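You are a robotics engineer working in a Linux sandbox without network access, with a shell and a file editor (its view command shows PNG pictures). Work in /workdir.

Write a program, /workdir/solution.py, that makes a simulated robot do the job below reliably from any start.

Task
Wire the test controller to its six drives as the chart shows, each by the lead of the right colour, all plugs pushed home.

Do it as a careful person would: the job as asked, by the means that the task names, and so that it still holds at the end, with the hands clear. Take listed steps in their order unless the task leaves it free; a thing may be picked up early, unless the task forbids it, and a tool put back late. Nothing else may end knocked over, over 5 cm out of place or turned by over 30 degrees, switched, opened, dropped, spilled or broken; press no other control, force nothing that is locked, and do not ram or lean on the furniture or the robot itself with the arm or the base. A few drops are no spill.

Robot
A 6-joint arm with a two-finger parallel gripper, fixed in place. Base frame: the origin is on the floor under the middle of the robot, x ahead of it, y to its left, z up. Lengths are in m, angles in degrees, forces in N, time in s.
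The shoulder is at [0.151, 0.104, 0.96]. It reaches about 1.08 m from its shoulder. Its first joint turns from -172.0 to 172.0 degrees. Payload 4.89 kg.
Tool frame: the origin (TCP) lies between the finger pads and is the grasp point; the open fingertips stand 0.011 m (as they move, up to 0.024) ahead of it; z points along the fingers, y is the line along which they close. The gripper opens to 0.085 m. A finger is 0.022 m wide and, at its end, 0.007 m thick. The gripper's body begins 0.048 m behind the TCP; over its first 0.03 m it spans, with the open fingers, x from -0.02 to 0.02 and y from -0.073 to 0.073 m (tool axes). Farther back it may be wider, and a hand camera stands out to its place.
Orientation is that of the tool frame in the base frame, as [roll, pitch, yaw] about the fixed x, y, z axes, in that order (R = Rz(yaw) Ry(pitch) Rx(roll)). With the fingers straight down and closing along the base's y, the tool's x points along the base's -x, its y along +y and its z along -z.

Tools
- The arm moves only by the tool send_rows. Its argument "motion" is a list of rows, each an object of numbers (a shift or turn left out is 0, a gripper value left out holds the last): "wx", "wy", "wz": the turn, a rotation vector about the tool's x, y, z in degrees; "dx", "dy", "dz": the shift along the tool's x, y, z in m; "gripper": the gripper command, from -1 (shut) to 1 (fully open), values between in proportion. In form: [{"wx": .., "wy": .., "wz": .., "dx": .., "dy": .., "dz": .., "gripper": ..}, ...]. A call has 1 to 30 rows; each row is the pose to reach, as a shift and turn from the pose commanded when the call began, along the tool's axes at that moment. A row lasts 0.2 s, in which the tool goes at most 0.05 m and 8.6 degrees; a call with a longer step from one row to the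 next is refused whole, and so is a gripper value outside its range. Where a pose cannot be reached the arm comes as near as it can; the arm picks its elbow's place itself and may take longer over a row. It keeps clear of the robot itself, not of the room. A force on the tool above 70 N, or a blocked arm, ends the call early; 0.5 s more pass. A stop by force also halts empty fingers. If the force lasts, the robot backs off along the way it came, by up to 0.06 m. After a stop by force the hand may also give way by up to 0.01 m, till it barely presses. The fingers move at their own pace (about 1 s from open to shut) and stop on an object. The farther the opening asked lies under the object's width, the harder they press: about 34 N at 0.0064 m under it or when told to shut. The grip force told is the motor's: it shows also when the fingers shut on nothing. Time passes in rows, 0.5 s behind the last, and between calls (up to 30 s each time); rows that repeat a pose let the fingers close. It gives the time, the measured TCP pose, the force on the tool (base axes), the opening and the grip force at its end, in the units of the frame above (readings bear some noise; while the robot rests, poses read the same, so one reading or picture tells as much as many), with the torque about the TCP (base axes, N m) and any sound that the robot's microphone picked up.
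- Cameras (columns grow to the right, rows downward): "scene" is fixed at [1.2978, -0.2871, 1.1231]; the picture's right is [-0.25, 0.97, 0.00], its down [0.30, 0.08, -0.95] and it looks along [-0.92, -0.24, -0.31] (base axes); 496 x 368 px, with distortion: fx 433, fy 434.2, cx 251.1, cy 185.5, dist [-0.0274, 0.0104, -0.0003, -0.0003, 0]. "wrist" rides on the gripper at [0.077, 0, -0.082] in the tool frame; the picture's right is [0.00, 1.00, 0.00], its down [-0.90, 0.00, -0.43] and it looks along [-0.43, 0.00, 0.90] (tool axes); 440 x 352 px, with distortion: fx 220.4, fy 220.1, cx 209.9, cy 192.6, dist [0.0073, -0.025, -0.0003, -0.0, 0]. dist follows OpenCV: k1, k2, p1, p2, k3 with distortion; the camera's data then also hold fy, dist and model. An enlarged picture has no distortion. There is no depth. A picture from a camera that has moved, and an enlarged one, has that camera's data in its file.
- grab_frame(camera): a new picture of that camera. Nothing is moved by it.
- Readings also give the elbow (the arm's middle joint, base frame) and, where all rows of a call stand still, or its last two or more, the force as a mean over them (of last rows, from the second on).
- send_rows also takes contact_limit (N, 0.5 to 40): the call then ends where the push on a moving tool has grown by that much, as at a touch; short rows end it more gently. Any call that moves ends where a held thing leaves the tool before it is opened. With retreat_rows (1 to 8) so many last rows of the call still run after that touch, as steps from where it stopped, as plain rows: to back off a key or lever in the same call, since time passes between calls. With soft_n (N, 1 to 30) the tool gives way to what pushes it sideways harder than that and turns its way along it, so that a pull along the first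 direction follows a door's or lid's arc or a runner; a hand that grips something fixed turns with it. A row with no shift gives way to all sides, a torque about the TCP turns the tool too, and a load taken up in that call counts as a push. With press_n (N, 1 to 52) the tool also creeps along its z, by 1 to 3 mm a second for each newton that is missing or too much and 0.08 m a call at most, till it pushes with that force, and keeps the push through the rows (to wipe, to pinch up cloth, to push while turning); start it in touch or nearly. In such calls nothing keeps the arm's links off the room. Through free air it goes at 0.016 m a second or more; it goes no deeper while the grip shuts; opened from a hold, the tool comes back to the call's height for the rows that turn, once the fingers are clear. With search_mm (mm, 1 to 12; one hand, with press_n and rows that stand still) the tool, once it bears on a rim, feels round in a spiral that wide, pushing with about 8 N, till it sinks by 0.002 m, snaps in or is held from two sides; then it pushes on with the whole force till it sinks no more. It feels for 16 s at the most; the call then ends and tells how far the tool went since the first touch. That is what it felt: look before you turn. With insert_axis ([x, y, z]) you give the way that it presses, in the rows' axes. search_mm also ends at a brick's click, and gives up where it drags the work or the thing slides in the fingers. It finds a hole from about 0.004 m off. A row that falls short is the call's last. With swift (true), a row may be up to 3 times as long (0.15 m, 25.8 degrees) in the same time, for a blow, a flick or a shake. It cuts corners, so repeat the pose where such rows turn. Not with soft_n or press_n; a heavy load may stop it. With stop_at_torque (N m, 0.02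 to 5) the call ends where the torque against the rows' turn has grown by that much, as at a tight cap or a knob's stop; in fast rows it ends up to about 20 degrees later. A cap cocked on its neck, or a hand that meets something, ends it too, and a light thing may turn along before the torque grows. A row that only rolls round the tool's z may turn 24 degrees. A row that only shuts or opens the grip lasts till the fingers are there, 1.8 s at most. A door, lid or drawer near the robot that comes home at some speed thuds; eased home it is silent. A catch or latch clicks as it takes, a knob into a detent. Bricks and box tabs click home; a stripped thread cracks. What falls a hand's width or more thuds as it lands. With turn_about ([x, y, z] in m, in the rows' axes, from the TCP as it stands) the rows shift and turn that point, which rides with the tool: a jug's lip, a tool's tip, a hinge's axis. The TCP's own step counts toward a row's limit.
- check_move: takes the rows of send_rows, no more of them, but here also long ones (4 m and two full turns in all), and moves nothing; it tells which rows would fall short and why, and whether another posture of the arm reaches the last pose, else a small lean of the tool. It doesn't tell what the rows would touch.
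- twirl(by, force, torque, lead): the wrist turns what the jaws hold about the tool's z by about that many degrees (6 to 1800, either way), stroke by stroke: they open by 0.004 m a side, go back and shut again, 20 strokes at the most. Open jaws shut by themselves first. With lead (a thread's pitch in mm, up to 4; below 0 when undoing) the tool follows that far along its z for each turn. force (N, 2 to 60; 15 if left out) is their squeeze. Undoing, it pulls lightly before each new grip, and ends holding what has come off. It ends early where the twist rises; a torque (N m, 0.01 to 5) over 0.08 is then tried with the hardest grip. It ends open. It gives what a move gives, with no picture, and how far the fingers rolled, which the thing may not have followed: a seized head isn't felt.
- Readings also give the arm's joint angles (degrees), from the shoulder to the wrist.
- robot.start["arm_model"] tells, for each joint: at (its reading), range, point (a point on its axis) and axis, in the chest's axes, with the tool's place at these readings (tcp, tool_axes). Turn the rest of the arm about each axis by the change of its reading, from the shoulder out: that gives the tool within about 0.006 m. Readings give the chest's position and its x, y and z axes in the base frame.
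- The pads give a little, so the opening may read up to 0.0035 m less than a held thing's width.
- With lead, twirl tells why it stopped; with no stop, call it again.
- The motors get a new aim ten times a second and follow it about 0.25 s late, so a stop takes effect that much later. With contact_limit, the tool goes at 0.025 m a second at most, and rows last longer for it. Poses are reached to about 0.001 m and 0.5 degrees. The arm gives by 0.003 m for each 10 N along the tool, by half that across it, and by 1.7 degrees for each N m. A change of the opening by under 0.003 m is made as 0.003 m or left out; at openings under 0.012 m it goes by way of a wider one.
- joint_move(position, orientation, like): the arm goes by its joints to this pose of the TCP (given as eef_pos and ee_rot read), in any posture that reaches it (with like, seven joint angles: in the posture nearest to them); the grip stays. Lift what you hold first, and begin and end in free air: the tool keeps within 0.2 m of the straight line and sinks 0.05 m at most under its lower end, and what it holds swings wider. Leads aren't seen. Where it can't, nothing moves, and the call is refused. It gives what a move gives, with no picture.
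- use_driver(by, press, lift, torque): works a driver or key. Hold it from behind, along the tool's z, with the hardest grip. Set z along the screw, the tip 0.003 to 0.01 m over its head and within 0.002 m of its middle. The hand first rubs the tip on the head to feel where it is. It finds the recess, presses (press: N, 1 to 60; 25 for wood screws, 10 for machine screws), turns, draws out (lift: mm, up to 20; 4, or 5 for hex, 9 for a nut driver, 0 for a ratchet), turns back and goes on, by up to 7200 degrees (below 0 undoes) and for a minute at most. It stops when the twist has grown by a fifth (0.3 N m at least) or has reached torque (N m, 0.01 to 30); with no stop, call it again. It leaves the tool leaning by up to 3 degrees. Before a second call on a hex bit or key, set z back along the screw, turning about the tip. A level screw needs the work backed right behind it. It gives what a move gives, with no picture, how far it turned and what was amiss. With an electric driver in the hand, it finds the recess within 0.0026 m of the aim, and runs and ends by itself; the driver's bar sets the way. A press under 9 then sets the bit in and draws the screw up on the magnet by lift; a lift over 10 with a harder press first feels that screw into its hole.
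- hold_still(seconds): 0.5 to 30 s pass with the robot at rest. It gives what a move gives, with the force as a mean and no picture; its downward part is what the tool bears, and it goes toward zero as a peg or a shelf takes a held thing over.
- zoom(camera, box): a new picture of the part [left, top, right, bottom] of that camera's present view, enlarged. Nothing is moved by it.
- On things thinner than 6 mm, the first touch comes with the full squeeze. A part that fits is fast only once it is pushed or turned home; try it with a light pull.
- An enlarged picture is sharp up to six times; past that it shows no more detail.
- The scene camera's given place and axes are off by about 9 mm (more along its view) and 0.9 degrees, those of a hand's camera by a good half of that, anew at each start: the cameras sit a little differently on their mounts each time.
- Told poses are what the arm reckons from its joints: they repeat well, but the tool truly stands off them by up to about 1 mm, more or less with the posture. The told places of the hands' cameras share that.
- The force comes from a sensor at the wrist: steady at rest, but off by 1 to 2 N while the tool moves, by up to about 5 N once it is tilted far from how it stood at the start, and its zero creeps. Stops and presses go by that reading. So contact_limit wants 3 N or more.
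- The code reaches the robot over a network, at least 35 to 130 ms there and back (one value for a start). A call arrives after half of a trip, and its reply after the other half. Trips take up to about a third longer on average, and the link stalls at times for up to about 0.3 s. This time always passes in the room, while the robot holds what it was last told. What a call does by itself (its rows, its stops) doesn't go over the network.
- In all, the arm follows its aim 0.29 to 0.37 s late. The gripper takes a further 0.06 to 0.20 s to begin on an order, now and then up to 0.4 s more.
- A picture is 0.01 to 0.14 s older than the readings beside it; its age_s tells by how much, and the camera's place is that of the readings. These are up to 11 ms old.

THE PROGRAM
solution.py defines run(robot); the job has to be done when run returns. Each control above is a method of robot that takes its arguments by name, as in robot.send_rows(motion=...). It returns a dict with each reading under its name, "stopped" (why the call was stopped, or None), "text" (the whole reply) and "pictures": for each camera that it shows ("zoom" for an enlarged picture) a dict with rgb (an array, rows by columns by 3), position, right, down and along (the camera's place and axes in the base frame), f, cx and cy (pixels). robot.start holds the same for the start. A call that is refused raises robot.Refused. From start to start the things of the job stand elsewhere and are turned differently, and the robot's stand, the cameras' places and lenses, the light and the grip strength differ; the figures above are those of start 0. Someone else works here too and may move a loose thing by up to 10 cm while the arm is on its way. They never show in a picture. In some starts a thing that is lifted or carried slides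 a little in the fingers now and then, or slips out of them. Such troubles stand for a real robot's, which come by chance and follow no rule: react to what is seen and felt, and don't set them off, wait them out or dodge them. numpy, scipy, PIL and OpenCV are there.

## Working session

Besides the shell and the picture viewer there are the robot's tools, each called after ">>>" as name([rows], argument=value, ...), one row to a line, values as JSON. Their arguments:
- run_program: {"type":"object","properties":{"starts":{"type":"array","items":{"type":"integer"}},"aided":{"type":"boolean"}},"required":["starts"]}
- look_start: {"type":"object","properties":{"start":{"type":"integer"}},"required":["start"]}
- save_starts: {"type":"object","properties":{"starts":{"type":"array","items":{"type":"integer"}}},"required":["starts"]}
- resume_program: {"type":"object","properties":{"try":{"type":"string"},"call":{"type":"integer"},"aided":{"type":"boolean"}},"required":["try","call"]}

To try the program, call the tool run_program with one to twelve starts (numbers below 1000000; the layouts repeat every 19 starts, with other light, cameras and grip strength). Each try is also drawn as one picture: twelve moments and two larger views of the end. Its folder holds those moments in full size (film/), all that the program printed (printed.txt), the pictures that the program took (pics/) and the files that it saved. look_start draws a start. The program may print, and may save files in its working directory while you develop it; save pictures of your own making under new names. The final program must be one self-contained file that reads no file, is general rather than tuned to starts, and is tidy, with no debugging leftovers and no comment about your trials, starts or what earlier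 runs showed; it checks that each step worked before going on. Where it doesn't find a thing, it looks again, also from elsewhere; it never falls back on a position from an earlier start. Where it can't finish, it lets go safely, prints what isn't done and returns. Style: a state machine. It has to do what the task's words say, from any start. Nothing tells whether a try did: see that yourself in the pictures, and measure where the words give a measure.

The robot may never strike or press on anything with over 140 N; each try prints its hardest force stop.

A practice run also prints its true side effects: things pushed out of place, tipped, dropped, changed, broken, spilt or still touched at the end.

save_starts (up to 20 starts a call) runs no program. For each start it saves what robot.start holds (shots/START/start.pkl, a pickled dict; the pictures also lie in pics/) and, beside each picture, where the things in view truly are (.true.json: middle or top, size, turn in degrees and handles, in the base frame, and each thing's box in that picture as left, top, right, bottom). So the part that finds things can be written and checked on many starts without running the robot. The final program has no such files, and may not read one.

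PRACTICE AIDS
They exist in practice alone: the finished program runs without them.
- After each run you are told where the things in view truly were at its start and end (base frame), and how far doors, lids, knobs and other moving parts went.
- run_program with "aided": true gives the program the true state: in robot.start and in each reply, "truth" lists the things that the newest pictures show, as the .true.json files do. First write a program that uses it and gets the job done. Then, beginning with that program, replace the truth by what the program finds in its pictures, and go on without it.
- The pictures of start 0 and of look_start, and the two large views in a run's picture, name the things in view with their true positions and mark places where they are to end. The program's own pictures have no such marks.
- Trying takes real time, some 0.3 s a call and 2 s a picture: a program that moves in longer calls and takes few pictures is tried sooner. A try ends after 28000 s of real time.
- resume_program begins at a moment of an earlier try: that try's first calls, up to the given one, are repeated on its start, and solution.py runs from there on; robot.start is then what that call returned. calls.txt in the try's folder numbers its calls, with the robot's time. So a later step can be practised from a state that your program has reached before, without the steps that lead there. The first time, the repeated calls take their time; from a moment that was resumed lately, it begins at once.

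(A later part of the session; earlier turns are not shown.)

```bash
cd /workdir && cat src/f_job.py
```

```text
# --------------------------------------------------------------------------------------- job

CARRY_HEIGHT = 0.095        # of a held plug over the bench
STANDOFF = 0.017            # of its tip from the socket while it is lined up
PIN_LENGTH = PLUG_TIP - PLUG_SHOULDER
HANG_HEIGHT = 0.35          # a lead that is held by one plug hangs down this far,
HANG_BACK = 0.09            # and its other plug hangs this far behind the held one
MOST_PICKS = 45
MOST_TROUBLES = 40


class Job:
    """A state machine: each state is a method that does one step, checks it and returns the next state."""

    def __init__(self, robot):
        self.robot = robot
        self.arm = Arm(robot)
        self.row = self.bench = None
        self.sightings, self.drives, self.sockets = [], [], []
        self.overview = self.edges = self.spots = self.top_view = None
        self.loose, self.doubtful = [], []
        self.colour = self.spotted = self.plug = self.grasp = None
        self.source = self.socket = self.landing = self.hole = None
        self.held = self.as_taken = None
        self.snagged = self.putting_down = False
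        self.aim_offset = np.zeros(3)
        self.starts = self.picks = self.pushes = self.troubles = 0
        self.failures, self.pinched_places, self.trail = [], [], []
        self.caught = set()
        self.set_asides, self.freeings = Counter(), Counter()

    def run(self, state):
        while state is not None:
            print("state", state.__name__)  # DEV
            try:
                state = state()
            except (Trouble, self.robot.Refused) as trouble:
                print(f"{state.__name__}: {trouble}")
                self.troubles += 1
                state = self.recover if self.troubles < MOST_TROUBLES else self.finish

    # Helpers

    @property
    def seated(self):
        return [socket.seated_plug(self.row) for socket in self.sockets if socket.filled and socket is not self.source]

    @property
    def anchor(self):
        """Where the cord of the lead in hand leaves its seated plug, if it has one."""
        return next((plug.along(PLUG_REAR) for plug in self.seated if plug.colour == self.colour), None)

    @property
    def mates(self):
        """The loose plugs of the lead in hand, other than the chosen one."""
        plugs = [plug for plug in self.loose if plug.colour == self.colour]
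        if self.plug is not None:
            plugs = sorted(plugs, key=lambda plug: np.linalg.norm(plug.centre - self.plug.centre))[1:]
        return plugs

    def ends(self, colour):
        return [socket for socket in self.sockets if socket.colour == colour]

    def open_ends(self, colour):
        return [socket for socket in self.ends(colour) if not socket.filled]

    def failed_entries(self, plug):
        """Where the fingers came down in the failed tries at a plug that lies at this place."""
        return [entry for place, entry in self.failures if np.linalg.norm(place - plug.centre) < 0.012]

    def lookout(self, azimuth):
        """A pose high above everything that looks down and away from the robot."""
        place = self.arm.pivots[0] + 0.5 * level(azimuth)
        return np.r_[place[:2], USUAL_BENCH_HEIGHT + 0.48], hand_axes(azimuth)

    def swing_to(self, azimuth):
        now = self.arm.azimuth(self.arm.place)
        angles = np.linspace(now, azimuth, int(abs(azimuth - now) / 30) + 2)[1:]
        self.arm.move(*(self.lookout(angle) for angle in angles if self.arm.reaches(*self.lookout(angle))),
                      opening=FULL_OPENING)

    def face_row(self, left, spin, pitch, distance, height):
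        """Put the camera at a distance from a point of the row, facing it."""
        heading = self.row.heading + spin
        camera = self.row.point(left, 0, height) - distance * level(heading)
        place, axes = self.arm.camera_pose(camera, hand_axes(heading, pitch))
        self.arm.move((place, self.arm.lean_to_reach(place, axes)))

    def map_bench(self, views, least):
        """Map the bench and list its loose plugs; tells whether each unfinished lead shows one."""
        row = self.row
        grid = patch(row.point(0, 0.2, PLUG_RADIUS), row.left, row.inward, 0.52, 0.2, 0.001)
        self.overview = BenchMap(views, grid, 0.001, row, self.seated, self.bench)
        self.edges = self.overview.edge_distance()
        unfinished = [colour for colour in COLOURS if self.open_ends(colour)]
        self.loose = [plug for colour in unfinished
                      for plug in self.overview.plugs(colour, least)[:len(self.open_ends(colour))]]
        for plug in self.loose: print("  loose", plug.colour, row.local(plug.centre), round(wrap(heading_of(plug.axis) - row.heading)), round(plug.score, 2))  # DEV
        return {plug.colour for plug in self.loose} == set(unfinished)

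    def held_plug(self):
        centre, axis = self.held
        return Plug(self.colour, self.arm.place + self.arm.axes @ centre, self.arm.axes @ axis)

    def grips_plug(self):
        return 0.0125 < self.arm.gap < 0.0178

    def carry_through(self, *goals, step):
        self.arm.move(*goals, step=step)
        if not self.grips_plug():
            raise Trouble("the plug has slipped")

    def draw_through(self, *goals):
        """Carry the plug slowly where its cord may catch; tells whether it got through."""
        arm = self.arm
        poses = [(arm.place, arm.axes), *arm.path(goals, 0.02)]
        stopped = arm.follow(poses[1:], contact_limit=7)
        passed = int(np.argmin([np.linalg.norm(place - arm.place) for place, _ in poses]))
        self.trail = poses[:max(passed, 1)]
        if not self.grips_plug():
            raise Trouble("the plug has slipped")
        if not stopped and np.linalg.norm(poses[-1][0] - arm.place) > 0.02:
            raise Trouble("a move fell short")
        return not stopped

    def raised(self, height):
        """The hand's pose with the held plug straight up at a height over the bench."""
        place = self.arm.place + (height - self.row.local(self.held_plug().centre)[2]) * UP
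        return place, self.arm.lean_to_reach(place, self.arm.axes)

    def rolled_pose(self, centre, roll):
        """The pose that holds the plug level at `centre`, facing the row, with the hand rolled round it."""
        held_centre, held_axis = self.held
        side = unit(np.cross(held_axis, [0, 0, 1.0]))
        axes = hand_axes(self.row.heading, 0, roll) @ np.array([-held_axis, side, np.cross(-held_axis, side)])
        return centre - axes @ held_centre, axes

    def pose_for_plug(self, centre, also_ahead=0.0):
        """Such a pose, rolled no more than the reach needs."""
        for roll in sorted(range(-44, 45, 4), key=abs):
            place, axes = self.rolled_pose(centre, roll)
            if all(self.arm.reaches(place + ahead * self.row.inward, axes) for ahead in {0.0, also_ahead}):
                return place, axes
        raise Trouble("a pose of the plug is out of reach")

    def note_hold(self, plug):
        """Work out how the plug sits in the fingers from how it lay, and keep a picture's measure to compare with."""
        arm = self.arm
        height = self.row.local(plug.centre)[2] - PLUG_RADIUS
        if abs(height) < 0.0013 and abs(plug.axis[2]) < 0.06:
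            plug = Plug(plug.colour, plug.centre - height * UP, level(heading_of(plug.axis)))
        self.held = (plug.centre - arm.place) @ arm.axes * [1, 0, 1], unit(plug.axis @ arm.axes * [1, 0, 1])
        self.as_taken = None
        self.measure_held()

    def measure_held(self):
        """Follow any slide of the plug since it was taken; returns the picture, or None if it doesn't show how it sits."""
        arm = self.arm
        view = arm.look(self.held_plug().along(0.012), 3.1)
        seen = fit_held_plug(view, self.held_plug(), arm.axes)
        now = np.array([seen.centre - arm.place, seen.axis]) @ arm.axes
        across_sight = np.cross(unit(seen.centre - view.place) @ arm.axes, [0, 1.0, 0])

        def differs(change, slack):
            shifts = change[0] + np.array([[PLUG_REAR], [PLUG_TIP]]) * change[1]
            return np.abs(shifts @ across_sight).max() > slack or np.abs(shifts[:, ::2]).max() > 3 * slack

        surprise = differs(now - self.held, 0.0025)
        if seen.score < (0.72 if surprise else 0.5):
            print("  unclear hold", round(seen.score, 2), surprise)  # DEV
            return None
        if self.as_taken is None:
            self.as_taken = now if surprise else np.array(self.held), now
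        pose, measure = self.as_taken
        centre, axis = pose + (now - measure) * differs(now - measure, 0.0009)
        before = self.held  # DEV
        self.held = np.array([centre[0], now[0, 1], centre[2]]), unit(axis * [1, 0, 1])
        print("  held", self.held, round(seen.score, 2), "was", before, "seen", now[0], now[1])  # DEV
        if differs(now - measure, 0.0009): print("  slid", np.round(1000 * (now - measure)[0], 1), round(np.degrees((now - measure)[1, 2])))  # DEV
        return view

    def depth(self):
        """How far the held plug's tip is inside the plane of the sockets."""
        return -self.row.local(self.held_plug().along(PLUG_TIP))[1]

    def draw_back(self):
        """Draw the held plug straight back from the row, to where it is lined up."""
        self.carry_through((self.arm.place - (self.depth() + STANDOFF) * self.row.inward, self.arm.axes), step=0.004)

    # States that find out what is to be done

    def find_controller(self):
        arm = self.arm
        self.starts += 1
        hint = busy_point(View(self.robot.start["pictures"]["scene"]))
        first = arm.azimuth(arm.place if hint is None else hint) + (0, 12, -12)[self.starts - 1]
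        for swing in (0, -25, 25, -55, 55, -90, 90, -125, 125):
            if abs(first + swing) > 150 or not arm.reaches(*self.lookout(first + swing)):
                continue
            self.swing_to(first + swing)
            for row in controller_guesses(arm.look(), arm.pivots[0])[:2]:
                self.row = row
                self.face_row(0, 0, 15, 0.19, 0.24)
                view = arm.look()
                pixels = find_ports(view, row)
                if pixels is not None:
                    self.sightings = [(view, np.arange(6), pixels)]
                    self.row, _, error = fit_row(self.sightings, row)
                    if error < 0.5:
                        return self.calibrate
        raise Trouble("the controller isn't found")

    def calibrate(self):
        """Look at the ports from several sides; that fixes both the row and how the camera sits on the hand."""
        for look in ((0, 35, 35, 0.2, 0.15), (0, -35, 35, 0.2, 0.15), (0, 0, 0, 0.14, 0.21)):
            self.face_row(*look)
            view = self.arm.look()
            found = [find_socket(view, self.row.point(left, 0, PORT_HEIGHT), self.row, 0.013) for left in PORT_OFFSETS]
            ports = [index for index, place in enumerate(found) if place is not None]
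            if len(ports) < 3:
                raise Trouble("the ports aren't seen")
            self.sightings.append((view, np.array(ports), view.project([found[index] for index in ports])))
            self.row, self.arm.fix, error = fit_row(self.sightings, self.row)
        print(self.row, self.arm.fix, error)  # DEV
        if error > 0.4:
            raise Trouble("the looks at the ports don't agree")
        self.bench = bench_colour(view.rgb, np.median(view.rgb, axis=(0, 1)))
        self.spots = spots_on_bench(self.arm, self.row)
        return self.read_drives

    def read_drives(self):
        self.drives = []
        for side in (1, -1):
            for left, distance, height in ((0.285, 0.17, 0.2), (0.24, 0.22, 0.2), (0.31, 0.22, 0.16)):
                self.face_row(side * left, 0, 15, distance, height)
                found = find_drives(self.arm.look(self.row.point(side * 0.285, 0, 0.04), 1.5), self.row, side)
                print("  drives", [round(float(self.row.local(place)[0]), 4) for place, _ in found])  # DEV
                if len(found) == 3:
                    break
            else:
                raise Trouble("the drives aren't found")
            self.drives += found
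        return self.read_wiring

    def read_wiring(self):
        """Read the chart behind the controller; its lines give each socket the colour of its lead."""
        row = self.row
        for left, pitch, distance, height, zoom in ((0, 39, 0.15, 0.42, 1.5), (-0.06, 36, 0.12, 0.44, 1.6),
                                                    (0.06, 36, 0.12, 0.44, 1.6), (0, 44, 0.22, 0.46, 1.3)):
            self.face_row(left, 0, pitch, distance, height)
            chart = read_chart(self.arm.look(row.point(0, -0.22, 0.1), zoom))
            matches = None if chart is None else match_names(chart[1], [name for _, name in self.drives])
            print("  chart", chart and chart[0], matches)  # DEV
            if matches is not None:
                for letter, offset, colour, index in zip("ABCDEF", PORT_OFFSETS, chart[0], matches):
                    self.sockets += [Socket(f"port {letter}", row.point(offset, 0, PORT_HEIGHT), colour),
                                     Socket(f"the drive for port {letter}", self.drives[index][0], colour)]
                return self.survey
        raise Trouble("the chart can't be read")

    # States that watch the bench and choose

    def survey(self):
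        """Look at the whole bench: where the loose plugs lie, and whether the sockets are as they were left."""
        arm, row = self.arm, self.row
        self.colour = self.spotted = self.plug = self.grasp = self.source = self.socket = self.landing = None
        self.face_row(0, 0, -7, 0.19, 0.52)
        if not self.map_bench([arm.look(row.point(left, 0.165, 0), 1.8) for left in (0.215, -0.215)], 0.6):
            views = []
            for left in (0.215, -0.215):
                self.face_row(left, 0, -10, 0.22, 0.42)
                views.append(arm.look(row.point(left, 0.18, 0), 1.3))
            self.map_bench(views, 0.45)
        if all(socket.filled for socket in self.sockets):
            self.doubtful = self.sockets
        else:
            self.doubtful = [socket for socket in self.sockets
                             if (self.overview.shows(socket.seated_plug(row)) > 0.35) != socket.filled]
        return self.check_sockets if self.doubtful else self.choose

    def check_sockets(self):
        """Look closely at sockets; a plug that stands out from the line of the others is seen to."""
        arm, row = self.arm, self.row
        changed, looked_from = False, None
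        for socket in sorted(self.doubtful, key=lambda socket: socket.place @ row.left):
            home, left = socket.seated_plug(row), row.local(socket.place)[0]
            for aside, distance in ((0.045, 0.08), (-0.03, 0.12)):
                if looked_from is None or abs(left - looked_from) > 0.05 or aside < 0:
                    looked_from = left + aside
< truncated lines 292-424 >
... tails[-1] * unit(points[-1] - points[-3])
        goal = plan_drag(points[index], tails[index], end, self.anchor, mates, self.spots, overview,
                         overview.room(self.colour, self.loose), self.edges, row)
        print("  drag", row.local(points[index]), round(tails[index], 3), "end", row.local(end), "to", row.local(goal))  # DEV
        down = axes[:, 2]
        place = grasp_place(overview.slide_along_sight(points[index], CORD_RADIUS), axes, 0.02, row)
        hover = place - (0.12 if arm.reaches(place - 0.12 * down, axes) else 0.06) * down
        arm.move((hover, axes), opening=0.02)
        arm.move((place - 0.02 * down, axes), step=0.02)
        arm.feel(place + 0.004 * down, 4, step=0.002)
        arm.follow([(arm.place - 0.001 * down, axes)])
        arm.grip(0)
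        print("  gap", arm.gap)  # DEV
        if not 0.0008 < arm.gap < 0.006:
            raise Trouble("the fingers don't hold the cord alone")
        goal = np.r_[goal[:2], arm.place[2] + 0.03]
        pinched = arm.place
        if arm.feel(pinched + 0.03 * UP, 5) or arm.feel(goal, 5, axes=arm.lean_to_reach(goal, axes)):
            arm.move((arm.place + 0.3 * (pinched - arm.place), arm.axes), step=0.01)
        return self.let_go

    def inspect(self):
        """Look at the chosen plug from right above, and plan the grasp."""
        arm, row = self.arm, self.row
        plug = self.spotted = self.plug
        axes, _ = grasp_axes(arm, plug, row, self.seated)
        if axes is None:
            raise Trouble("the plug is out of reach")
        place, _ = arm.camera_pose(plug.centre - 0.195 * axes[:, 2], axes)
        for _ in range(4):
            if not arm.reaches(place, axes):
                place = place + 0.02 * axes[:, 0]
        arm.move((place, arm.lean_to_reach(place, axes)), opening=0.027)
        self.top_view = arm.look(plug.centre, 2.4)
        grid = patch(plug.centre, row.left, row.inward, 0.09, 0.09, 0.001)
        bench_map = BenchMap([self.top_view], grid, 0.001, row, self.seated, self.bench)
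        nearby = [other for colour in COLOURS for other in bench_map.plugs(colour, 0.5 if colour == plug.colour else 0.6)]
        alike = [other for other in nearby if other.colour == plug.colour]
        if not alike:
            raise Trouble("the plug is no longer there")
        found = min(alike, key=lambda other: np.linalg.norm(other.centre - plug.centre))
        self.plug = fit_lying_plug(self.top_view, found if self.source is None else plug)
        if plug.colour == "white" and self.source is None:
            self.plug = right_way_round(self.top_view, self.bench, self.plug)
        if self.plug.score < 0.25:
            raise Trouble("the plug doesn't lie flat and free")
        others = [other for other in nearby if other is not found]
        self.grasp = plan_grasp(arm, self.plug, bench_map, others, row, self.seated, self.failed_entries(plug))
        print("  plug", row.local(self.plug.centre), self.plug.axis, round(self.plug.score, 2), round(found.score, 2))  # DEV
        if self.grasp is None:
            raise Trouble("there is no way to take the plug")
        print("  grasp", {k: np.round(v, 3) for k, v in vars(self.grasp).items() if k != "axes"}, self.grasp.axes[:, 2])  # DEV
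        return self.take_plug

    def take_plug(self):
        arm, row, grasp = self.arm, self.row, self.grasp
        axes, down = grasp.axes, grasp.axes[:, 2]
        hover = grasp_place(self.plug.along(np.clip(grasp.entry, -0.03, 0.01)), axes, grasp.opening, row) - 0.05 * down
        above = hover - 0.035 * down if arm.reaches(hover - 0.035 * down, axes) else hover
        arm.move((above, axes), (hover, axes), opening=grasp.opening)
        view = arm.look(self.plug.along(0.005), 3)
        plug = fit_plug([self.top_view, view], self.plug, axes, np.array([0.003, 0.003, 0.004, 0.01, 0.15, 0.1]))
        check = fit_plug([view], plug, axes, np.full(6, 0.001), (0.001, 0.0006))
        print("  plug", row.local(plug.centre), plug.axis, round(plug.score, 2), round(check.score, 2))  # DEV
        if check.score < 0.3:
            raise Trouble("the plug has moved")
        self.plug = plug
        entry = grasp_place(plug.along(grasp.entry), axes, grasp.opening, row)
        hold = grasp_place(plug.along(grasp.hold), axes, grasp.opening, row)
        arm.move((entry - 0.02 * down, axes), step=0.015)
        if abs(grasp.entry - grasp.hold) > 0.001 and not arm.feel(entry - 0.004 * down, 5, axes=axes):
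            arm.feel(hold - 0.004 * down, 6, axes=axes)
        if arm.feel(hold + 0.001 * down, 4, step=0.0025, axes=axes):
            print("  touch", round((arm.place - hold) @ down, 4))  # DEV
            if np.linalg.norm(hold - arm.place) > 0.005:
                raise Trouble("the fingers land on something")
            arm.follow([(arm.place - 0.001 * down, axes)])
        arm.grip(0)
        if not self.grips_plug():
            raise Trouble("the fingers don't hold the plug alone")
        self.note_hold(plug)
        self.pushes = 0
        if self.source is not None:
            return self.push_again if self.landing is None and self.source.redone == 1 else self.unplug
        if grasp.back_out:
            self.carry_through((arm.place - grasp.back_out * level(heading_of(plug.axis)) + 0.004 * UP, axes), step=0.01)
        if self.socket is None:
            return self.set_aside
        return self.carry if self.landing is None else self.lay_out

    def set_aside(self):
        """Lay the held plug down well out from the row."""
        arm, row, plug = self.arm, self.row, self.held_plug()
        room = self.overview.room(self.colour, self.loose)
        spot = plan_resting_place(plug, self.anchor, self.mates, self.spots, self.overview, room, self.edges, row)
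        print("  aside", row.local(spot))  # DEV
        height = max(row.local(plug.centre)[2], 0.03)
        self.draw_through(self.raised(height), self.pose_for_plug(spot + (height - PLUG_RADIUS) * UP))
        self.set_down()
        return self.let_go

    def set_down(self):
        height = self.row.local(self.held_plug().centre)[2] - PLUG_RADIUS
        if height > 0.015 and self.arm.feel(self.arm.place - (height - 0.012) * UP, 4):
            return
        self.arm.feel(self.raised(PLUG_RADIUS + 0.002)[0], 4, step=0.002)

    def lay_out(self):
        """Lift the lead clear of the others, and lay it down so that its other plug lands on a free spot."""
        arm, row = self.arm, self.row
        above = self.socket.place - (PLUG_TIP + STANDOFF + 0.015) * row.inward + (CARRY_HEIGHT - PORT_HEIGHT) * UP
        start = self.landing + 0.03 * unit((self.landing - above) * [1, 1, 0]) + HANG_BACK * row.inward
        lifted = row.point(row.local(self.held_plug().centre)[0], 0.12 if self.source is None else 0.22, HANG_HEIGHT + 0.06)
        lift = self.raised(0.1), self.pose_for_plug(lifted)
        if not self.snagged:
            self.carry_through(*lift, step=0.025)
        elif not self.draw_through(*lift):
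            return self.put_back
        self.carry_through(self.pose_for_plug(np.r_[start[:2], lifted[2]]), step=0.03)
        arc = [np.r_[(start + np.sin(angle) * (above - start))[:2], above[2] + np.cos(angle) * (HANG_HEIGHT - CARRY_HEIGHT)]
               for angle in np.radians(np.arange(0, 91, 15))]
        self.carry_through(*map(self.pose_for_plug, arc), step=0.025)
        return self.lower

    def carry(self):
        """Bring a lead's second plug over its socket, never farther from the first than it lay."""
        row = self.row
        away = (self.held_plug().along(PLUG_REAR) - self.anchor) * [1, 1, 0]
        place, axes = self.raised(CARRY_HEIGHT)
        place = place - unit(away) * np.clip(np.linalg.norm(away) - 0.27, 0, 0.04)
        above = self.socket.place - (PLUG_TIP + STANDOFF + 0.04) * row.inward + (CARRY_HEIGHT - PORT_HEIGHT) * UP
        return self.lower if self.draw_through((place, axes), self.pose_for_plug(above)) else self.put_back

    def put_back(self):
        """The cord has caught: take the plug back the way it came. The lead is then to be drawn free."""
        print("  caught")  # DEV
        self.caught.add(self.colour)
        self.carry_through(*((place + 0.002 * UP, axes) for place, axes in reversed(self.trail)), step=0.02)
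        return self.let_go

    def lower(self):
        ready = self.socket.place - (PLUG_TIP + STANDOFF) * self.row.inward
        above = ready + (CARRY_HEIGHT - PORT_HEIGHT) * UP
        self.carry_through(self.pose_for_plug(above), self.pose_for_plug(ready, 0.035), step=0.015)
        return self.line_up

    # States that plug in

    def line_up(self):
        """Measure the plug in the fingers and the socket in one picture, and bring the two in line."""
        row, socket = self.row, self.socket
        for _ in range(4):
            view = self.measure_held()
            if view is None or hand_clearance(*self.rolled_pose(socket.seated_plug(row).centre, 0), self.arm.gap, row, []) < 0.0015:
                raise Trouble("the plug sits badly in the fingers")
            hole = find_socket(view, socket.place, row, 0.004)
            print("  hole", None if hole is None else row.axes @ (hole - socket.place))  # DEV
            self.hole = socket.place + (0 if hole is None else (hole - socket.place) @ row.left) * row.left
            plug = self.held_plug()
            miss = np.linalg.norm(self.hole - STANDOFF * row.inward - plug.along(PLUG_TIP))
            if miss < 0.003 and plug.axis @ row.inward > np.cos(np.radians(4)):
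                return self.enter
            self.carry_through(self.pose_for_plug(self.hole - (PLUG_TIP + STANDOFF) * row.inward, 0.035), step=0.01)
        raise Trouble("the plug can't be lined up")

    def enter(self):
        """Slide the pin into the socket; if it meets the rim, feel round for the hole."""
        arm, row = self.arm, self.row
        place, axes = self.pose_for_plug(self.hole + self.aim_offset - (PLUG_TIP + 0.004) * row.inward, 0.02)
        self.carry_through((place, axes), step=0.007)
        print("  miss", row.axes @ (self.hole - self.held_plug().along(PLUG_TIP)))  # DEV
        arm.sounds.clear()
        arm.feel(place + (PIN_LENGTH + 0.014) * row.inward, 12, step=0.002, axes=axes)
        print("  depth", round(self.depth(), 4))  # DEV
        if self.depth() < 0.004 and self.grips_plug():
            arm.rows([{}] * 3, press_n=20, search_mm=4, insert_axis=list(map(float, row.inward @ arm.axes)))
            print("  searched, depth", round(self.depth(), 4))  # DEV
        return self.push_home

    def push_home(self):
        arm, row = self.arm, self.row
        for limit in (18, 28):
            if not self.grips_plug():
                raise Trouble("the plug has slipped")
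            arm.feel(arm.place + 0.02 * row.inward, limit, step=0.002)
            print("  depth", round(self.depth(), 4))  # DEV
            if arm.heard("snap"):
                break
        else:
            return self.back_out
        off_line = (self.held_plug().centre - self.hole) @ np.array([row.left, UP]).T
        self.aim_offset += 0.3 * (np.clip(off_line, -0.0015, 0.0015) @ np.array([row.left, UP]) - self.aim_offset)
        self.socket.filled = True
        return self.let_go

    def push_again(self):
        self.arm.feel(self.arm.place + 0.02 * self.row.inward, 20, step=0.002)
        return self.let_go

    def unplug(self):
        self.source.filled = False
        self.draw_back()
        return self.line_up if self.landing is None else self.lay_out

    def back_out(self):
        """Draw a plug that isn't home out of its socket, to line it up anew."""
        self.draw_back()
        self.pushes += 1
        if self.pushes >= 3:
            raise Trouble("the plug doesn't go home")
        print("  backed out")  # DEV
        return self.line_up

    # States that let go

    def let_go(self):
        """Open the hand and lift it; if a cord has hooked on a finger, give way to it and open wider."""
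        arm = self.arm
        arm.grip(max(0.026, arm.gap + 0.005))
        self.held, self.putting_down = None, False
        for _ in range(4):
            start = arm.place
            rise = min(self.row.origin[2] + 0.13 - start[2], 0.07)
            place = start - rise * arm.axes[:, 2]
            if rise < 0.005 or not arm.feel(place, 6, step=0.01, axes=arm.lean_to_reach(place, arm.axes)):
                break
            print("  hooked", arm.force)  # DEV
            pull = np.clip(arm.force[:2], -4, 4) / 4
            arm.feel(np.r_[start[:2] + 0.015 * pull, (start[2] + arm.place[2]) / 2], 10, step=0.01)
            arm.grip(0.042)
        return self.survey

    def recover(self):
        """Get back to an empty hand over the bench; a plug that is still held is laid down first."""
        arm, row = self.arm, self.row
        if not self.sockets:
            return self.find_controller if self.starts < 3 else self.finish
        if self.held is None or not self.grips_plug():
            if self.held is None and self.spotted is not None:
                self.failures.append((self.spotted.centre, 0.0 if self.grasp is None else self.grasp.entry))
                self.spotted = None
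            return self.let_go
        if self.putting_down:
            self.set_down()
            return self.let_go
        self.putting_down = True
        left, _, height = row.local(self.held_plug().centre)
        if height > 0.15:
            self.carry_through(self.pose_for_plug(row.point(left - np.copysign(0.2, left), 0.12, 0.08)), step=0.02)
        elif self.depth() > -0.03 and abs(height - PORT_HEIGHT) < 0.015:
            self.carry_through((arm.place - (self.depth() + 0.035) * row.inward, arm.axes), step=0.008)
        return self.set_aside

    def finish(self):
        """Leave the hand open and clear of the work, and tell what isn't done."""
        arm = self.arm
        try:
            arm.grip(max(0.026, arm.gap))
            if self.row is not None and self.row.local(arm.place)[2] < 0.25:
                place = np.r_[arm.place[:2], self.row.origin[2] + 0.25]
                arm.move((place, arm.lean_to_reach(place, arm.axes)))
        except (Trouble, self.robot.Refused) as trouble:
            print(f"finish: {trouble}")
        if not self.sockets:
            print("Not done: the controller, its drives or the chart couldn't be made out.")
        for socket in self.sockets:
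            if not socket.filled:
                print(f"Not done: the {socket.colour} lead isn't plugged into {socket.name}.")
            elif not socket.seen_home:
                print(f"Not sure: the {socket.colour} plug in {socket.name} wasn't seen to be home.")
        print("filled", sum(s.filled for s in self.sockets), "home", sum(s.seen_home for s in self.sockets), "picks", self.picks, "troubles", self.troubles, "t", arm.reply["t"])  # DEV


def run(robot):
    job = Job(robot)
    job.run(job.find_controller)
```

```bash
cd /workdir && sed -n 285,430p src/f_job.py
```

```text
        arm, row = self.arm, self.row
        changed, looked_from = False, None
        for socket in sorted(self.doubtful, key=lambda socket: socket.place @ row.left):
            home, left = socket.seated_plug(row), row.local(socket.place)[0]
            for aside, distance in ((0.045, 0.08), (-0.03, 0.12)):
                if looked_from is None or abs(left - looked_from) > 0.05 or aside < 0:
                    looked_from = left + aside
                    self.face_row(looked_from, 0, 0, distance, 0.25)
                plug = fit_seated_plug(arm.look(home.centre, 3), self.bench, home)
                if plug is not None:
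                    socket.stands_out = (home.centre - plug.centre) @ row.inward
                    break
            changed |= socket.filled != (plug is not None)
            socket.filled = plug is not None
        filled = [socket for socket in self.doubtful if socket.filled]
        lefts = np.array([row.local(socket.place)[0] for socket in filled])
        offsets = np.array([socket.stands_out for socket in filled])
        if len(filled) > 8:
            offsets -= theilslopes(offsets, lefts)[0] * lefts
            offsets -= min(np.median(offsets), 0.001)
        for socket, offset in zip(filled, offsets):
            socket.seen_home = offset < (0.0009 if len(filled) > 8 else 0.003)
        for socket in filled:
            if not socket.seen_home and socket.redone < (3 if socket.stands_out > 0.002 else 1):
                socket.redone += 1
                print("  chose", socket.colour, "standing out at", socket.name, np.round(1000 * offsets, 1))  # DEV
                self.colour, self.source, self.socket = socket.colour, socket, socket
                self.plug = Plug(socket.colour, socket.seated_plug(row).along(-socket.stands_out), row.inward)
                return self.inspect
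        if changed:
            self.map_bench(self.overview.views, 0.6)
        return self.choose

    def choose(self):
        """Finish a begun lead if that can be done; else free a lead whose plugs can't be taken, or begin one."""
        unfinished = [colour for colour in COLOURS if self.open_ends(colour)]
        if not unfinished and self.doubtful is not self.sockets:
            return self.survey
        if not unfinished or self.picks >= MOST_PICKS:
            return self.finish
        self.picks += 1
        options = self.ways_to_take(set(COLOURS) - set(unfinished))
        begun = [colour for colour in options if len(self.open_ends(colour)) == 1]
        stuck = [colour for colour in unfinished if colour not in options and (self.freeings[colour] < 3 or not options)]
        if begun:
            self.colour = min(begun, key=lambda colour: options[colour][0][0])
            self.plug, self.socket = options[self.colour][0][1], self.open_ends(self.colour)[0]
        elif stuck:
            self.colour = min(stuck, key=self.freeings.__getitem__)
            return self.free_lead
        else:
            self.begin_lead(options)
        print("  chose", self.colour, self.row.local(self.plug.centre), "->", self.socket.name.replace("the drive for port ", "dr.").replace("port ", "") if self.socket else "aside", "" if self.landing is None else self.row.local(self.landing))  # DEV
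        return self.inspect

    def on_bench(self):
        """The loose plugs that don't hang over the bench's rim."""
        return [plug for plug in self.loose if self.overview.at([plug.centre], self.edges)[0] > 0.003]

    def ways_to_take(self, finished):
        """For each colour, the plugs that can be taken with the cost of that, the easiest first."""
        options = {}
        for plug in self.on_bench():
            freeings, failed = self.freeings[plug.colour], self.failed_entries(plug)
            trapped = len(self.open_ends(plug.colour)) == 1 and self.overview.passes_under(plug, finished)
            if trapped: print("  trapped", plug.colour)  # DEV
            if trapped and freeings < 3 or plug.colour in self.caught or len(failed) >= 2 + freeings // 2:
                continue
            others = [other for other in self.loose if other is not plug]
            grasp = plan_grasp(self.arm, plug, self.overview, others, self.row, self.seated, failed)
            if grasp is not None:
                shut_in = any(under_drape(plug, self.ends(colour), self.row) for colour in finished)
                options.setdefault(plug.colour, []).append((min(grasp.cost, 4) + 0.8 * shut_in + len(failed), plug))
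        return {colour: sorted(plugs, key=lambda option: option[0]) for colour, plugs in options.items()}

    def plan_lay_out(self, colour, options):
        """The best way to begin a lead: its cost, the plug to take, its socket, and where the other plug is to lie.

        A cord that is laid out against its own curl tends to spring back into a loop.
        """
        room = self.overview.room(colour, self.loose)
        landings = list(plan_landings(self.arm, self.ends(colour), self.spots, self.overview, room, self.edges, self.row))
        ways = []
        for grasp_cost, plug in options:
            curl = self.overview.curl(plug)
            for cost, socket, spot in landings:
                against = max(-curl * np.sign((spot - socket.place) @ self.row.left), 0)
                ways.append((0.5 * grasp_cost + 0.3 * cost + 0.7 * against, plug, socket, spot))
        return min(ways, key=lambda way: way[0])

    def begin_lead(self, options):
        """Choose the next lead, or first a plug of another one that its cord would cover."""
        row = self.row
        leads = {colour: self.ends(colour) for colour in COLOURS}
        free = {colour: [plug for cost, plug in plugs if cost < plugs[0][0] + 0.7] for colour, plugs in options.items()}
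        crossings = self.overview.crossings(self.loose)
        costs = order_costs(free, leads, crossings, row)
        plans = {colour: self.plan_lay_out(colour, plugs) for colour, plugs in options.items()}
        print("  order", {c[:2]: (round(float(costs[c]), 2), round(float(options[c][0][0]), 2), round(float(plans[c][0]), 2)) for c in free}, crossings)  # DEV
        first = min(free, key=lambda colour: costs[colour] + plans[colour][0])
        for colour, plugs in free.items():
            covered = colour != first and all(under_drape(plug, leads[first], row) for plug in plugs)
            if covered and self.set_asides[colour] < 2:
                self.set_asides[colour] += 1
                self.colour, self.plug = colour, max(plugs, key=lambda plug: row.local(plug.centre)[1])
                return
        self.colour = first
        _, self.plug, self.socket, self.landing = plans[first]
        print("  curl", round(self.overview.curl(self.plug), 2))  # DEV
        self.snagged = any((first, colour) in crossings for colour in COLOURS if not self.open_ends(colour))

    def free_lead(self):
        """A lead that is plugged in at one end is pulled and laid out anew; any other is drawn free by its cord."""
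        colour = self.colour
        self.freeings[colour] += 1
        self.caught.discard(colour)
        if self.anchor is None or self.freeings[colour] % 3 == 0:
            self.plug = next((plug for plug in self.on_bench() if plug.colour == colour), None)
            print("  chose", self.colour, self.plug and self.row.local(self.plug.centre), "-> drag")  # DEV
            return self.drag_cord
        source = next(socket for socket in self.ends(colour) if socket.filled)
        _, self.plug, self.socket, self.landing = self.plan_lay_out(colour, [(0, source.seated_plug(self.row))])
        self.source, self.snagged = source, True
        print("  chose", self.colour, "anew from", source.name, "to", self.socket.name, self.row.local(self.landing), self.overview.curl(self.plug))  # DEV
        return self.inspect

    # States that take and move a lead

    def drag_cord(self):
        """Pinch a cord where it lies free, and draw its plug out to a free place."""
        arm, row, overview = self.arm, self.row, self.overview
        points, tails = cord_to_plug(overview, self.colour, self.plug, self.anchor, self.loose, row)
        mates, self.plug = self.mates, None
        plan = plan_cord_grasp(arm, self.colour, points, tails, overview, self.edges, row, self.seated,
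                               self.pinched_places)
        if plan is None:
            raise Trouble(f"the {self.colour} lead can't be taken anywhere")
        index, axes = plan
        self.pinched_places.append(points[index])
        end = points[-1] + tails[-1] * unit(points[-1] - points[-3])
        goal = plan_drag(points[index], tails[index], end, self.anchor, mates, self.spots, overview,
                         overview.room(self.colour, self.loose), self.edges, row)
        print("  drag", row.local(points[index]), round(tails[index], 3), "end", row.local(end), "to", row.local(goal))  # DEV
        down = axes[:, 2]
        place = grasp_place(overview.slide_along_sight(points[index], CORD_RADIUS), axes, 0.02, row)
        hover = place - (0.12 if arm.reaches(place - 0.12 * down, axes) else 0.06) * down
```

>>> run_program(starts=[416,403,399,401,402,408,410,412])

```text
start 416: the program ran to its end; ended at 707 s after 382 calls; force stops 0; side effects: none; picture: runs/019_start416/film.png
truly, at the start (base frame, m): red lead middle [0.516, -0.34, 0.743]; red plug middle [0.576, -0.437, 0.748], turned -161.0 degrees; red plug middle [0.527, -0.453, 0.748], turned -161.0 degrees; green lead middle [0.174, -0.38, 0.746]; green plug middle [0.238, -0.476, 0.748], turned -158.0 degrees; green plug middle [0.194, -0.489, 0.748], turned -157.0 degrees; yellow lead middle [0.369, -0.362, 0.743]; yellow plug middle [0.435, -0.457, 0.748], turned -156.0 degrees; yellow plug middle [0.39, -0.471, 0.748], turned -157.0 degrees; orange lead middle [0.091, -0.354, 0.746]; orange plug middle [0.063, -0.461, 0.748], turned 152.0 degrees; orange plug middle [0.014, -0.44, 0.748], turned 153.0 degrees; purple lead middle [0.604, -0.369, 0.743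]; purple plug middle [0.675, -0.458, 0.748], turned -155.0 degrees; purple plug middle [0.627, -0.48, 0.748], turned -155.0 degrees; white lead middle [0.327, -0.404, 0.749]
truly, at the end (base frame, m): red lead middle [0.621, -0.47, 0.759]; red plug middle [0.75, -0.555, 0.776], turned -180.0 degrees; red plug middle [0.493, -0.555, 0.776], turned 180.0 degrees; green lead middle [0.533, -0.472, 0.762]; green plug middle [0.665, -0.555, 0.776], turned 180.0 degrees; green plug middle [0.403, -0.555, 0.776], turned 180.0 degrees; yellow lead middle [0.447, -0.476, 0.757]; yellow plug middle [0.58, -0.555, 0.776], turned -180.0 degrees; yellow plug middle [0.313, -0.555, 0.776], turned 180.0 degrees; orange lead middle [0.313, -0.475, 0.761]; orange plug middle [0.447, -0.555, 0.776], turned -180.0 degrees; orange plug middle [0.18, -0.555, 0.776], turned 180.0 degrees; purple lead middle [0.22, -0.476, 0.761]; purple plug middle [0.357, -0.555, 0.776], turned -180.0 degrees; purple plug middle [0.095, -0.555, 0.776], turned 179.0 degrees; white lead middle [0.14, -0.472, 0.76]
real 1149 s; filled 12 home 12 picks 17 troubles 4 t 707.0

start 403: the program ran to its end; ended at 679 s after 375 calls; force stops 0; side effects: none; picture: runs/019_start403/film.png
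truly, at the start (base frame, m): red lead middle [0.499, -0.342, 0.743]; red plug middle [0.569, -0.432, 0.748], turned -155.0 degrees; red plug middle [0.522, -0.454, 0.748], turned -155.0 degrees; green lead middle [0.225, -0.365, 0.745]; green plug middle [0.226, -0.479, 0.748], turned 169.0 degrees; green plug middle [0.176, -0.468, 0.748], turned 168.0 degrees; yellow lead middle [0.404, -0.407, 0.743]; yellow plug middle [0.443, -0.513, 0.748], turned -173.0 degrees; yellow plug middle [0.392, -0.52, 0.748], turned -173.0 degrees; orange lead middle [0.028, -0.358, 0.743]; orange plug middle [0.116, -0.43, 0.748], turned -143.0 degrees; orange plug middle [0.074, -0.461, 0.748], turned -143.0 degrees; purple lead middle [0.605, -0.404, 0.743]; purple plug middle [0.684, -0.486, 0.748], turned -150.0 degrees; purple plug middle [0.639, -0.512, 0.748], turned -150.0 degrees; white lead middle [0.291, -0.35, 0.745]
truly, at the end (base frame, m): red lead middle [0.621, -0.471, 0.758]; red plug middle [0.75, -0.555, 0.776], turned 180.0 degrees; red plug middle [0.493, -0.555, 0.776], turned 180.0 degrees; green lead middle [0.534, -0.472, 0.764]; green plug middle [0.403, -0.555, 0.776], turned 0.0 degrees; green plug middle [0.665, -0.555, 0.776], turned 0.0 degrees; yellow lead middle [0.445, -0.475, 0.758]; yellow plug middle [0.58, -0.555, 0.775], turned 180.0 degrees; yellow plug middle [0.313, -0.555, 0.776], turned 179.0 degrees; orange lead middle [0.315, -0.474, 0.761]; orange plug middle [0.447, -0.555, 0.776], turned -179.0 degrees; orange plug middle [0.18, -0.555, 0.776], turned 179.0 degrees; purple lead middle [0.227, -0.474, 0.757]; purple plug middle [0.357, -0.555, 0.776], turned -180.0 degrees; purple plug middle [0.095, -0.555, 0.775], turned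 179.0 degrees; white lead middle [0.137, -0.471, 0.757]
real 1103 s; filled 12 home 12 picks 17 troubles 1 t 679.4

start 399: the program ran to its end; ended at 584 s after 317 calls; force stops 0; side effects: none; picture: runs/019_start399/film.png
truly, at the start (base frame, m): red lead middle [0.61, -0.352, 0.743]; red plug middle [0.647, -0.459, 0.748], turned -174.0 degrees; red plug middle [0.595, -0.465, 0.748], turned -174.0 degrees; green lead middle [0.356, -0.459, 0.743]; green plug middle [0.329, -0.569, 0.748], turned 153.0 degrees; green plug middle [0.283, -0.546, 0.748], turned 153.0 degrees; yellow lead middle [0.577, -0.46, 0.743]; yellow plug middle [0.623, -0.566, 0.748], turned 166.0 degrees; yellow plug middle [0.572, -0.553, 0.748], turned 166.0 degrees; orange lead middle [0.225, -0.405, 0.743]; orange plug middle [0.204, -0.516, 0.748], turned 156.0 degrees; orange plug middle [0.157, -0.495, 0.748], turned 156.0 degrees; purple lead middle [0.75, -0.373, 0.743]; purple plug middle [0.8, -0.474, 0.748], turned -167.0 degrees; purple plug middle [0.75, -0.486, 0.748], turned -167.0 degrees; white lead middle [0.452, -0.411, 0.743]
truly, at the end (base frame, m): red lead middle [0.722, -0.521, 0.758]; red plug middle [0.85, -0.605, 0.776], turned -180.0 degrees; red plug middle [0.593, -0.605, 0.776], turned 179.0 degrees; green lead middle [0.632, -0.523, 0.76]; green plug middle [0.765, -0.605, 0.775], turned -180.0 degrees; green plug middle [0.503, -0.605, 0.776], turned 180.0 degrees; yellow lead middle [0.54, -0.531, 0.759]; yellow plug middle [0.68, -0.605, 0.776], turned -180.0 degrees; yellow plug middle [0.413, -0.605, 0.776], turned 180.0 degrees; orange lead middle [0.414, -0.526, 0.758]; orange plug middle [0.547, -0.605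, 0.776], turned -180.0 degrees; orange plug middle [0.28, -0.605, 0.776], turned 180.0 degrees; purple lead middle [0.327, -0.524, 0.759]; purple plug middle [0.457, -0.605, 0.775], turned -180.0 degrees; purple plug middle [0.195, -0.605, 0.776], turned -180.0 degrees; white lead middle [0.238, -0.521, 0.758]
real 938 s; filled 12 home 12 picks 14 troubles 0 t 583.6

start 401: the program ran to its end; ended at 1306 s after 1082 calls; force stops 0; side effects: none; picture: runs/019_start401/film.png
truly, at the start (base frame, m): red lead middle [0.69, -0.461, 0.743]; red plug middle [0.695, -0.577, 0.748], turned 165.0 degrees; red plug middle [0.644, -0.563, 0.748], turned 165.0 degrees; green lead middle [0.319, -0.434, 0.743]; green plug middle [0.333, -0.547, 0.748], turned 174.0 degrees; green plug middle [0.282, -0.541, 0.748], turned 174.0 degrees; yellow lead middle [0.597, -0.452, 0.747]; yellow plug middle [0.62, -0.561, 0.748], turned 18.0 degrees; yellow plug middle [0.552, -0.545, 0.748], turned -32.0 degrees; orange lead middle [0.143, -0.409, 0.743]; orange plug middle [0.197, -0.509, 0.748], turned -165.0 degrees; orange plug middle [0.147, -0.522, 0.748], turned -165.0 degrees; purple lead middle [0.768, -0.357, 0.74]; purple plug middle [0.774, -0.47, 0.748], turned 170.0 degrees; purple plug middle [0.723, -0.461, 0.748], turned 170.0 degrees; white lead middle [0.469, -0.475, 0.743]
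truly, at the end (base frame, m): red lead middle [0.724, -0.571, 0.765]; red plug middle [0.85, -0.654, 0.776], turned -180.0 degrees; red plug middle [0.593, -0.655, 0.776], turned 180.0 degrees; green lead middle [0.632, -0.573, 0.76]; green plug middle [0.765, -0.655, 0.777], turned -180.0 degrees; green plug middle [0.503, -0.655, 0.776], turned 180.0 degrees; yellow lead middle [0.546, -0.576, 0.761]; yellow plug middle [0.413, -0.655, 0.776], turned 0.0 degrees; yellow plug middle [0.68, -0.655, 0.776], turned 0.0 degrees; orange lead middle [0.413, -0.576, 0.758]; orange plug middle [0.547, -0.655, 0.776], turned -180.0 degrees; orange plug middle [0.28, -0.655, 0.776], turned 180.0 degrees; purple lead middle [0.327, -0.573, 0.76]; purple plug middle [0.457, -0.655, 0.776], turned -180.0 degrees; purple plug middle [0.195, -0.655, 0.776], turned -180.0 degrees; white lead middle [0.238, -0.572, 0.757]
real 1777 s; filled 12 home 0 picks 19 troubles 40 t 1306.0

start 402: the program ran to its end; ended at 654 s after 349 calls; force stops 0; side effects: none; picture: runs/019_start402/film.png
truly, at the start (base frame, m): red lead middle [0.625, -0.354, 0.744]; red plug middle [0.615, -0.467, 0.748], turned 165.0 degrees; red plug middle [0.576, -0.455, 0.748], turned 168.0 degrees; green lead middle [0.193, -0.455, 0.743]; green plug middle [0.266, -0.538, 0.748], turned -153.0 degrees; green plug middle [0.223, -0.567, 0.748], turned -155.0 degrees; yellow lead middle [0.445, -0.43, 0.743]; yellow plug middle [0.51, -0.526, 0.748], turned -156.0 degrees; yellow plug middle [0.461, -0.54, 0.748], turned -159.0 degrees; orange lead middle [0.108, -0.462, 0.748]; orange plug middle [0.146, -0.567, 0.748], turned 25.0 degrees; orange plug middle [0.101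, -0.565, 0.748], turned -11.0 degrees; purple lead middle [0.7, -0.352, 0.744]; purple plug middle [0.76, -0.448, 0.748], turned -160.0 degrees; purple plug middle [0.71, -0.466, 0.748], turned -163.0 degrees; white lead middle [0.358, -0.401, 0.743]
truly, at the end (base frame, m): red lead middle [0.671, -0.521, 0.761]; red plug middle [0.8, -0.605, 0.776], turned 0.0 degrees; green lead middle [0.584, -0.522, 0.761]; green plug middle [0.715, -0.605, 0.776], turned 180.0 degrees; green plug middle [0.453, -0.605, 0.776], turned 180.0 degrees; yellow lead middle [0.497, -0.526, 0.757]; yellow plug middle [0.363, -0.605, 0.776], turned 180.0 degrees; orange lead middle [0.363, -0.525, 0.766]; orange plug middle [0.23, -0.605, 0.776], turned 0.0 degrees; purple lead middle [0.277, -0.524, 0.761]; purple plug middle [0.407, -0.605, 0.776], turned -180.0 degrees; purple plug middle [0.145, -0.605, 0.776], turned 180.0 degrees; white lead middle [0.188, -0.522, 0.757]; white plug middle [0.317, -0.605, 0.776], turned -180.0 degrees; white plug middle [0.06, -0.605, 0.776], turned 179.0 degrees; wiring chart middle [0.52, -0.881, 0.873], turned 169.0 degrees
real 1015 s; filled 12 home 12 picks 17 troubles 2 t 653.6

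start 408: the program ran to its end; ended at 591 s after 317 calls; force stops 0; side effects: none; picture: runs/019_start408/film.png
truly, at the start (base frame, m): red lead middle [0.64, -0.343, 0.745]; red plug middle [0.655, -0.456, 0.748], turned 175.0 degrees; red plug middle [0.602, -0.45, 0.748], turned 174.0 degrees; green lead middle [0.247, -0.351, 0.743]; green plug middle [0.261, -0.462, 0.748], turned 176.0 degrees; green plug middle [0.21, -0.459, 0.748], turned 170.0 degrees; yellow lead middle [0.573, -0.391, 0.743]; yellow plug middle [0.536, -0.494, 0.748], turned 144.0 degrees; yellow plug middle [0.489, -0.472, 0.748], turned 146.0 degrees; orange lead middle [0.161, -0.41, 0.743]; orange plug middle [0.126, -0.517, 0.748], turned 148.0 degrees; orange plug middle [0.081, -0.49, 0.748], turned 148.0 degrees; purple lead middle [0.744, -0.295, 0.743]; purple plug middle [0.747, -0.409, 0.748], turned 169.0 degrees; purple plug middle [0.697, -0.398, 0.748], turned 169.0 degrees; white lead middle [0.39, -0.413, 0.743]
truly, at the end (base frame, m): red lead middle [0.67, -0.471, 0.757]; red plug middle [0.8, -0.555, 0.776], turned -180.0 degrees; green lead middle [0.583, -0.472, 0.76]; green plug middle [0.715, -0.555, 0.776], turned -180.0 degrees; green plug middle [0.453, -0.555, 0.776], turned 180.0 degrees; yellow lead middle [0.496, -0.476, 0.758]; yellow plug middle [0.63, -0.555, 0.776], turned -179.0 degrees; yellow plug middle [0.363, -0.555, 0.776], turned 180.0 degrees; orange lead middle [0.363, -0.475, 0.761]; orange plug middle [0.23, -0.555, 0.776], turned 180.0 degrees; purple lead middle [0.278, -0.473, 0.761]; purple plug middle [0.407, -0.555, 0.776], turned -180.0 degrees; purple plug middle [0.145, -0.555, 0.776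], turned 180.0 degrees; white lead middle [0.188, -0.472, 0.757]; white plug middle [0.318, -0.555, 0.776], turned 180.0 degrees; white plug middle [0.06, -0.555, 0.776], turned 180.0 degrees
real 931 s; filled 12 home 12 picks 14 troubles 0 t 591.0

start 410: the program ran to its end; ended at 1079 s after 625 calls; force stops 0; side effects: rig green lead a on the floor; rig green lead b on the floor; picture: runs/019_start410/film.png
truly, at the start (base frame, m): red lead middle [0.496, -0.462, 0.743]; red plug middle [0.544, -0.566, 0.748], turned -164.0 degrees; red plug middle [0.503, -0.572, 0.748], turned -163.0 degrees; green lead middle [0.14, -0.398, 0.745]; green plug middle [0.137, -0.519, 0.748], turned 167.0 degrees; green plug middle [0.092, -0.491, 0.748], turned 172.0 degrees; yellow lead middle [0.415, -0.417, 0.743]; yellow plug middle [0.43, -0.529, 0.748], turned 174.0 degrees; yellow plug middle [0.379, -0.524, 0.748], turned 174.0 degrees; orange lead middle [0.071, -0.394, 0.744]; orange plug middle [0.041, -0.493, 0.748], turned 146.0 degrees; orange plug middle [-0.009, -0.485, 0.748], turned 149.0 degrees; purple lead middle [0.605, -0.44, 0.743]; purple plug middle [0.684, -0.518, 0.748], turned -146.0 degrees; purple plug middle [0.643, -0.548, 0.748], turned -151.0 degrees; white lead middle [0.248, -0.393, 0.743]
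truly, at the end (base frame, m): red lead middle [0.571, -0.521, 0.758]; red plug middle [0.7, -0.605, 0.776], turned -180.0 degrees; red plug middle [0.443, -0.605, 0.776], turned 180.0 degrees; green plug middle [0.708, -0.274, 0.008], turned 45.0 degrees; yellow lead middle [0.396, -0.526, 0.759]; yellow plug middle [0.53, -0.605, 0.776], turned -180.0 degrees; yellow plug middle [0.263, -0.605, 0.776], turned 180.0 degrees; orange lead middle [0.264, -0.525, 0.76]; orange plug middle [0.398, -0.605, 0.776], turned -180.0 degrees; orange plug middle [0.13, -0.605, 0.776], turned 179.0 degrees; purple lead middle [0.176, -0.524, 0.757]; purple plug middle [0.307, -0.605, 0.776], turned -180.0 degrees; purple plug middle [0.045, -0.605, 0.776], turned 180.0 degrees; white lead middle [0.081, -0.526, 0.758]; white plug middle [0.217, -0.605, 0.776], turned -179.0 degrees; white plug middle [-0.04, -0.605, 0.776], turned 179.0 degrees
real 1564 s; filled 10 home 3 picks 45 troubles 34 t 1078.8

start 412: the program ran to its end; ended at 647 s after 344 calls; force stops 0; side effects: none; picture: runs/019_start412/film.png
truly, at the start (base frame, m): red lead middle [0.683, -0.401, 0.746]; red plug middle [0.707, -0.51, 0.748], turned 179.0 degrees; red plug middle [0.655, -0.512, 0.748], turned -180.0 degrees; green lead middle [0.399, -0.333, 0.743]; green plug middle [0.431, -0.447, 0.748], turned -176.0 degrees; green plug middle [0.358, -0.439, 0.748], turned 173.0 degrees; yellow lead middle [0.498, -0.429, 0.743]; yellow plug middle [0.556, -0.527, 0.748], turned -163.0 degrees; yellow plug middle [0.506, -0.542, 0.748], turned -163.0 degrees; orange lead middle [0.115, -0.414, 0.743]; orange plug middle [0.166, -0.516, 0.748], turned -167.0 degrees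; orange plug middle [0.115, -0.528, 0.748], turned -167.0 degrees; purple lead middle [0.731, -0.318, 0.742]; purple plug middle [0.773, -0.424, 0.748], turned -171.0 degrees; purple plug middle [0.733, -0.427, 0.749], turned -161.0 degrees; white lead middle [0.374, -0.443, 0.743]
truly, at the end (base frame, m): red lead middle [0.722, -0.521, 0.758]; red plug middle [0.85, -0.605, 0.776], turned -180.0 degrees; red plug middle [0.593, -0.605, 0.776], turned 180.0 degrees; green lead middle [0.634, -0.522, 0.762]; green plug middle [0.765, -0.605, 0.776], turned -180.0 degrees; green plug middle [0.503, -0.605, 0.776], turned 180.0 degrees; yellow lead middle [0.546, -0.527, 0.757]; yellow plug middle [0.68, -0.605, 0.776], turned -180.0 degrees; yellow plug middle [0.412, -0.605, 0.776], turned -180.0 degrees; orange lead middle [0.414, -0.526, 0.758]; orange plug middle [0.547, -0.605, 0.776], turned -180.0 degrees; orange plug middle [0.28, -0.605, 0.776], turned 180.0 degrees; purple lead middle [0.325, -0.524, 0.762]; purple plug middle [0.195, -0.605, 0.776], turned 0.0 degrees; purple plug middle [0.458, -0.605, 0.776], turned 0.0 degrees; white lead middle [0.237, -0.522, 0.757]
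real 1028 s; filled 12 home 12 picks 15 troubles 0 t 647.4
```

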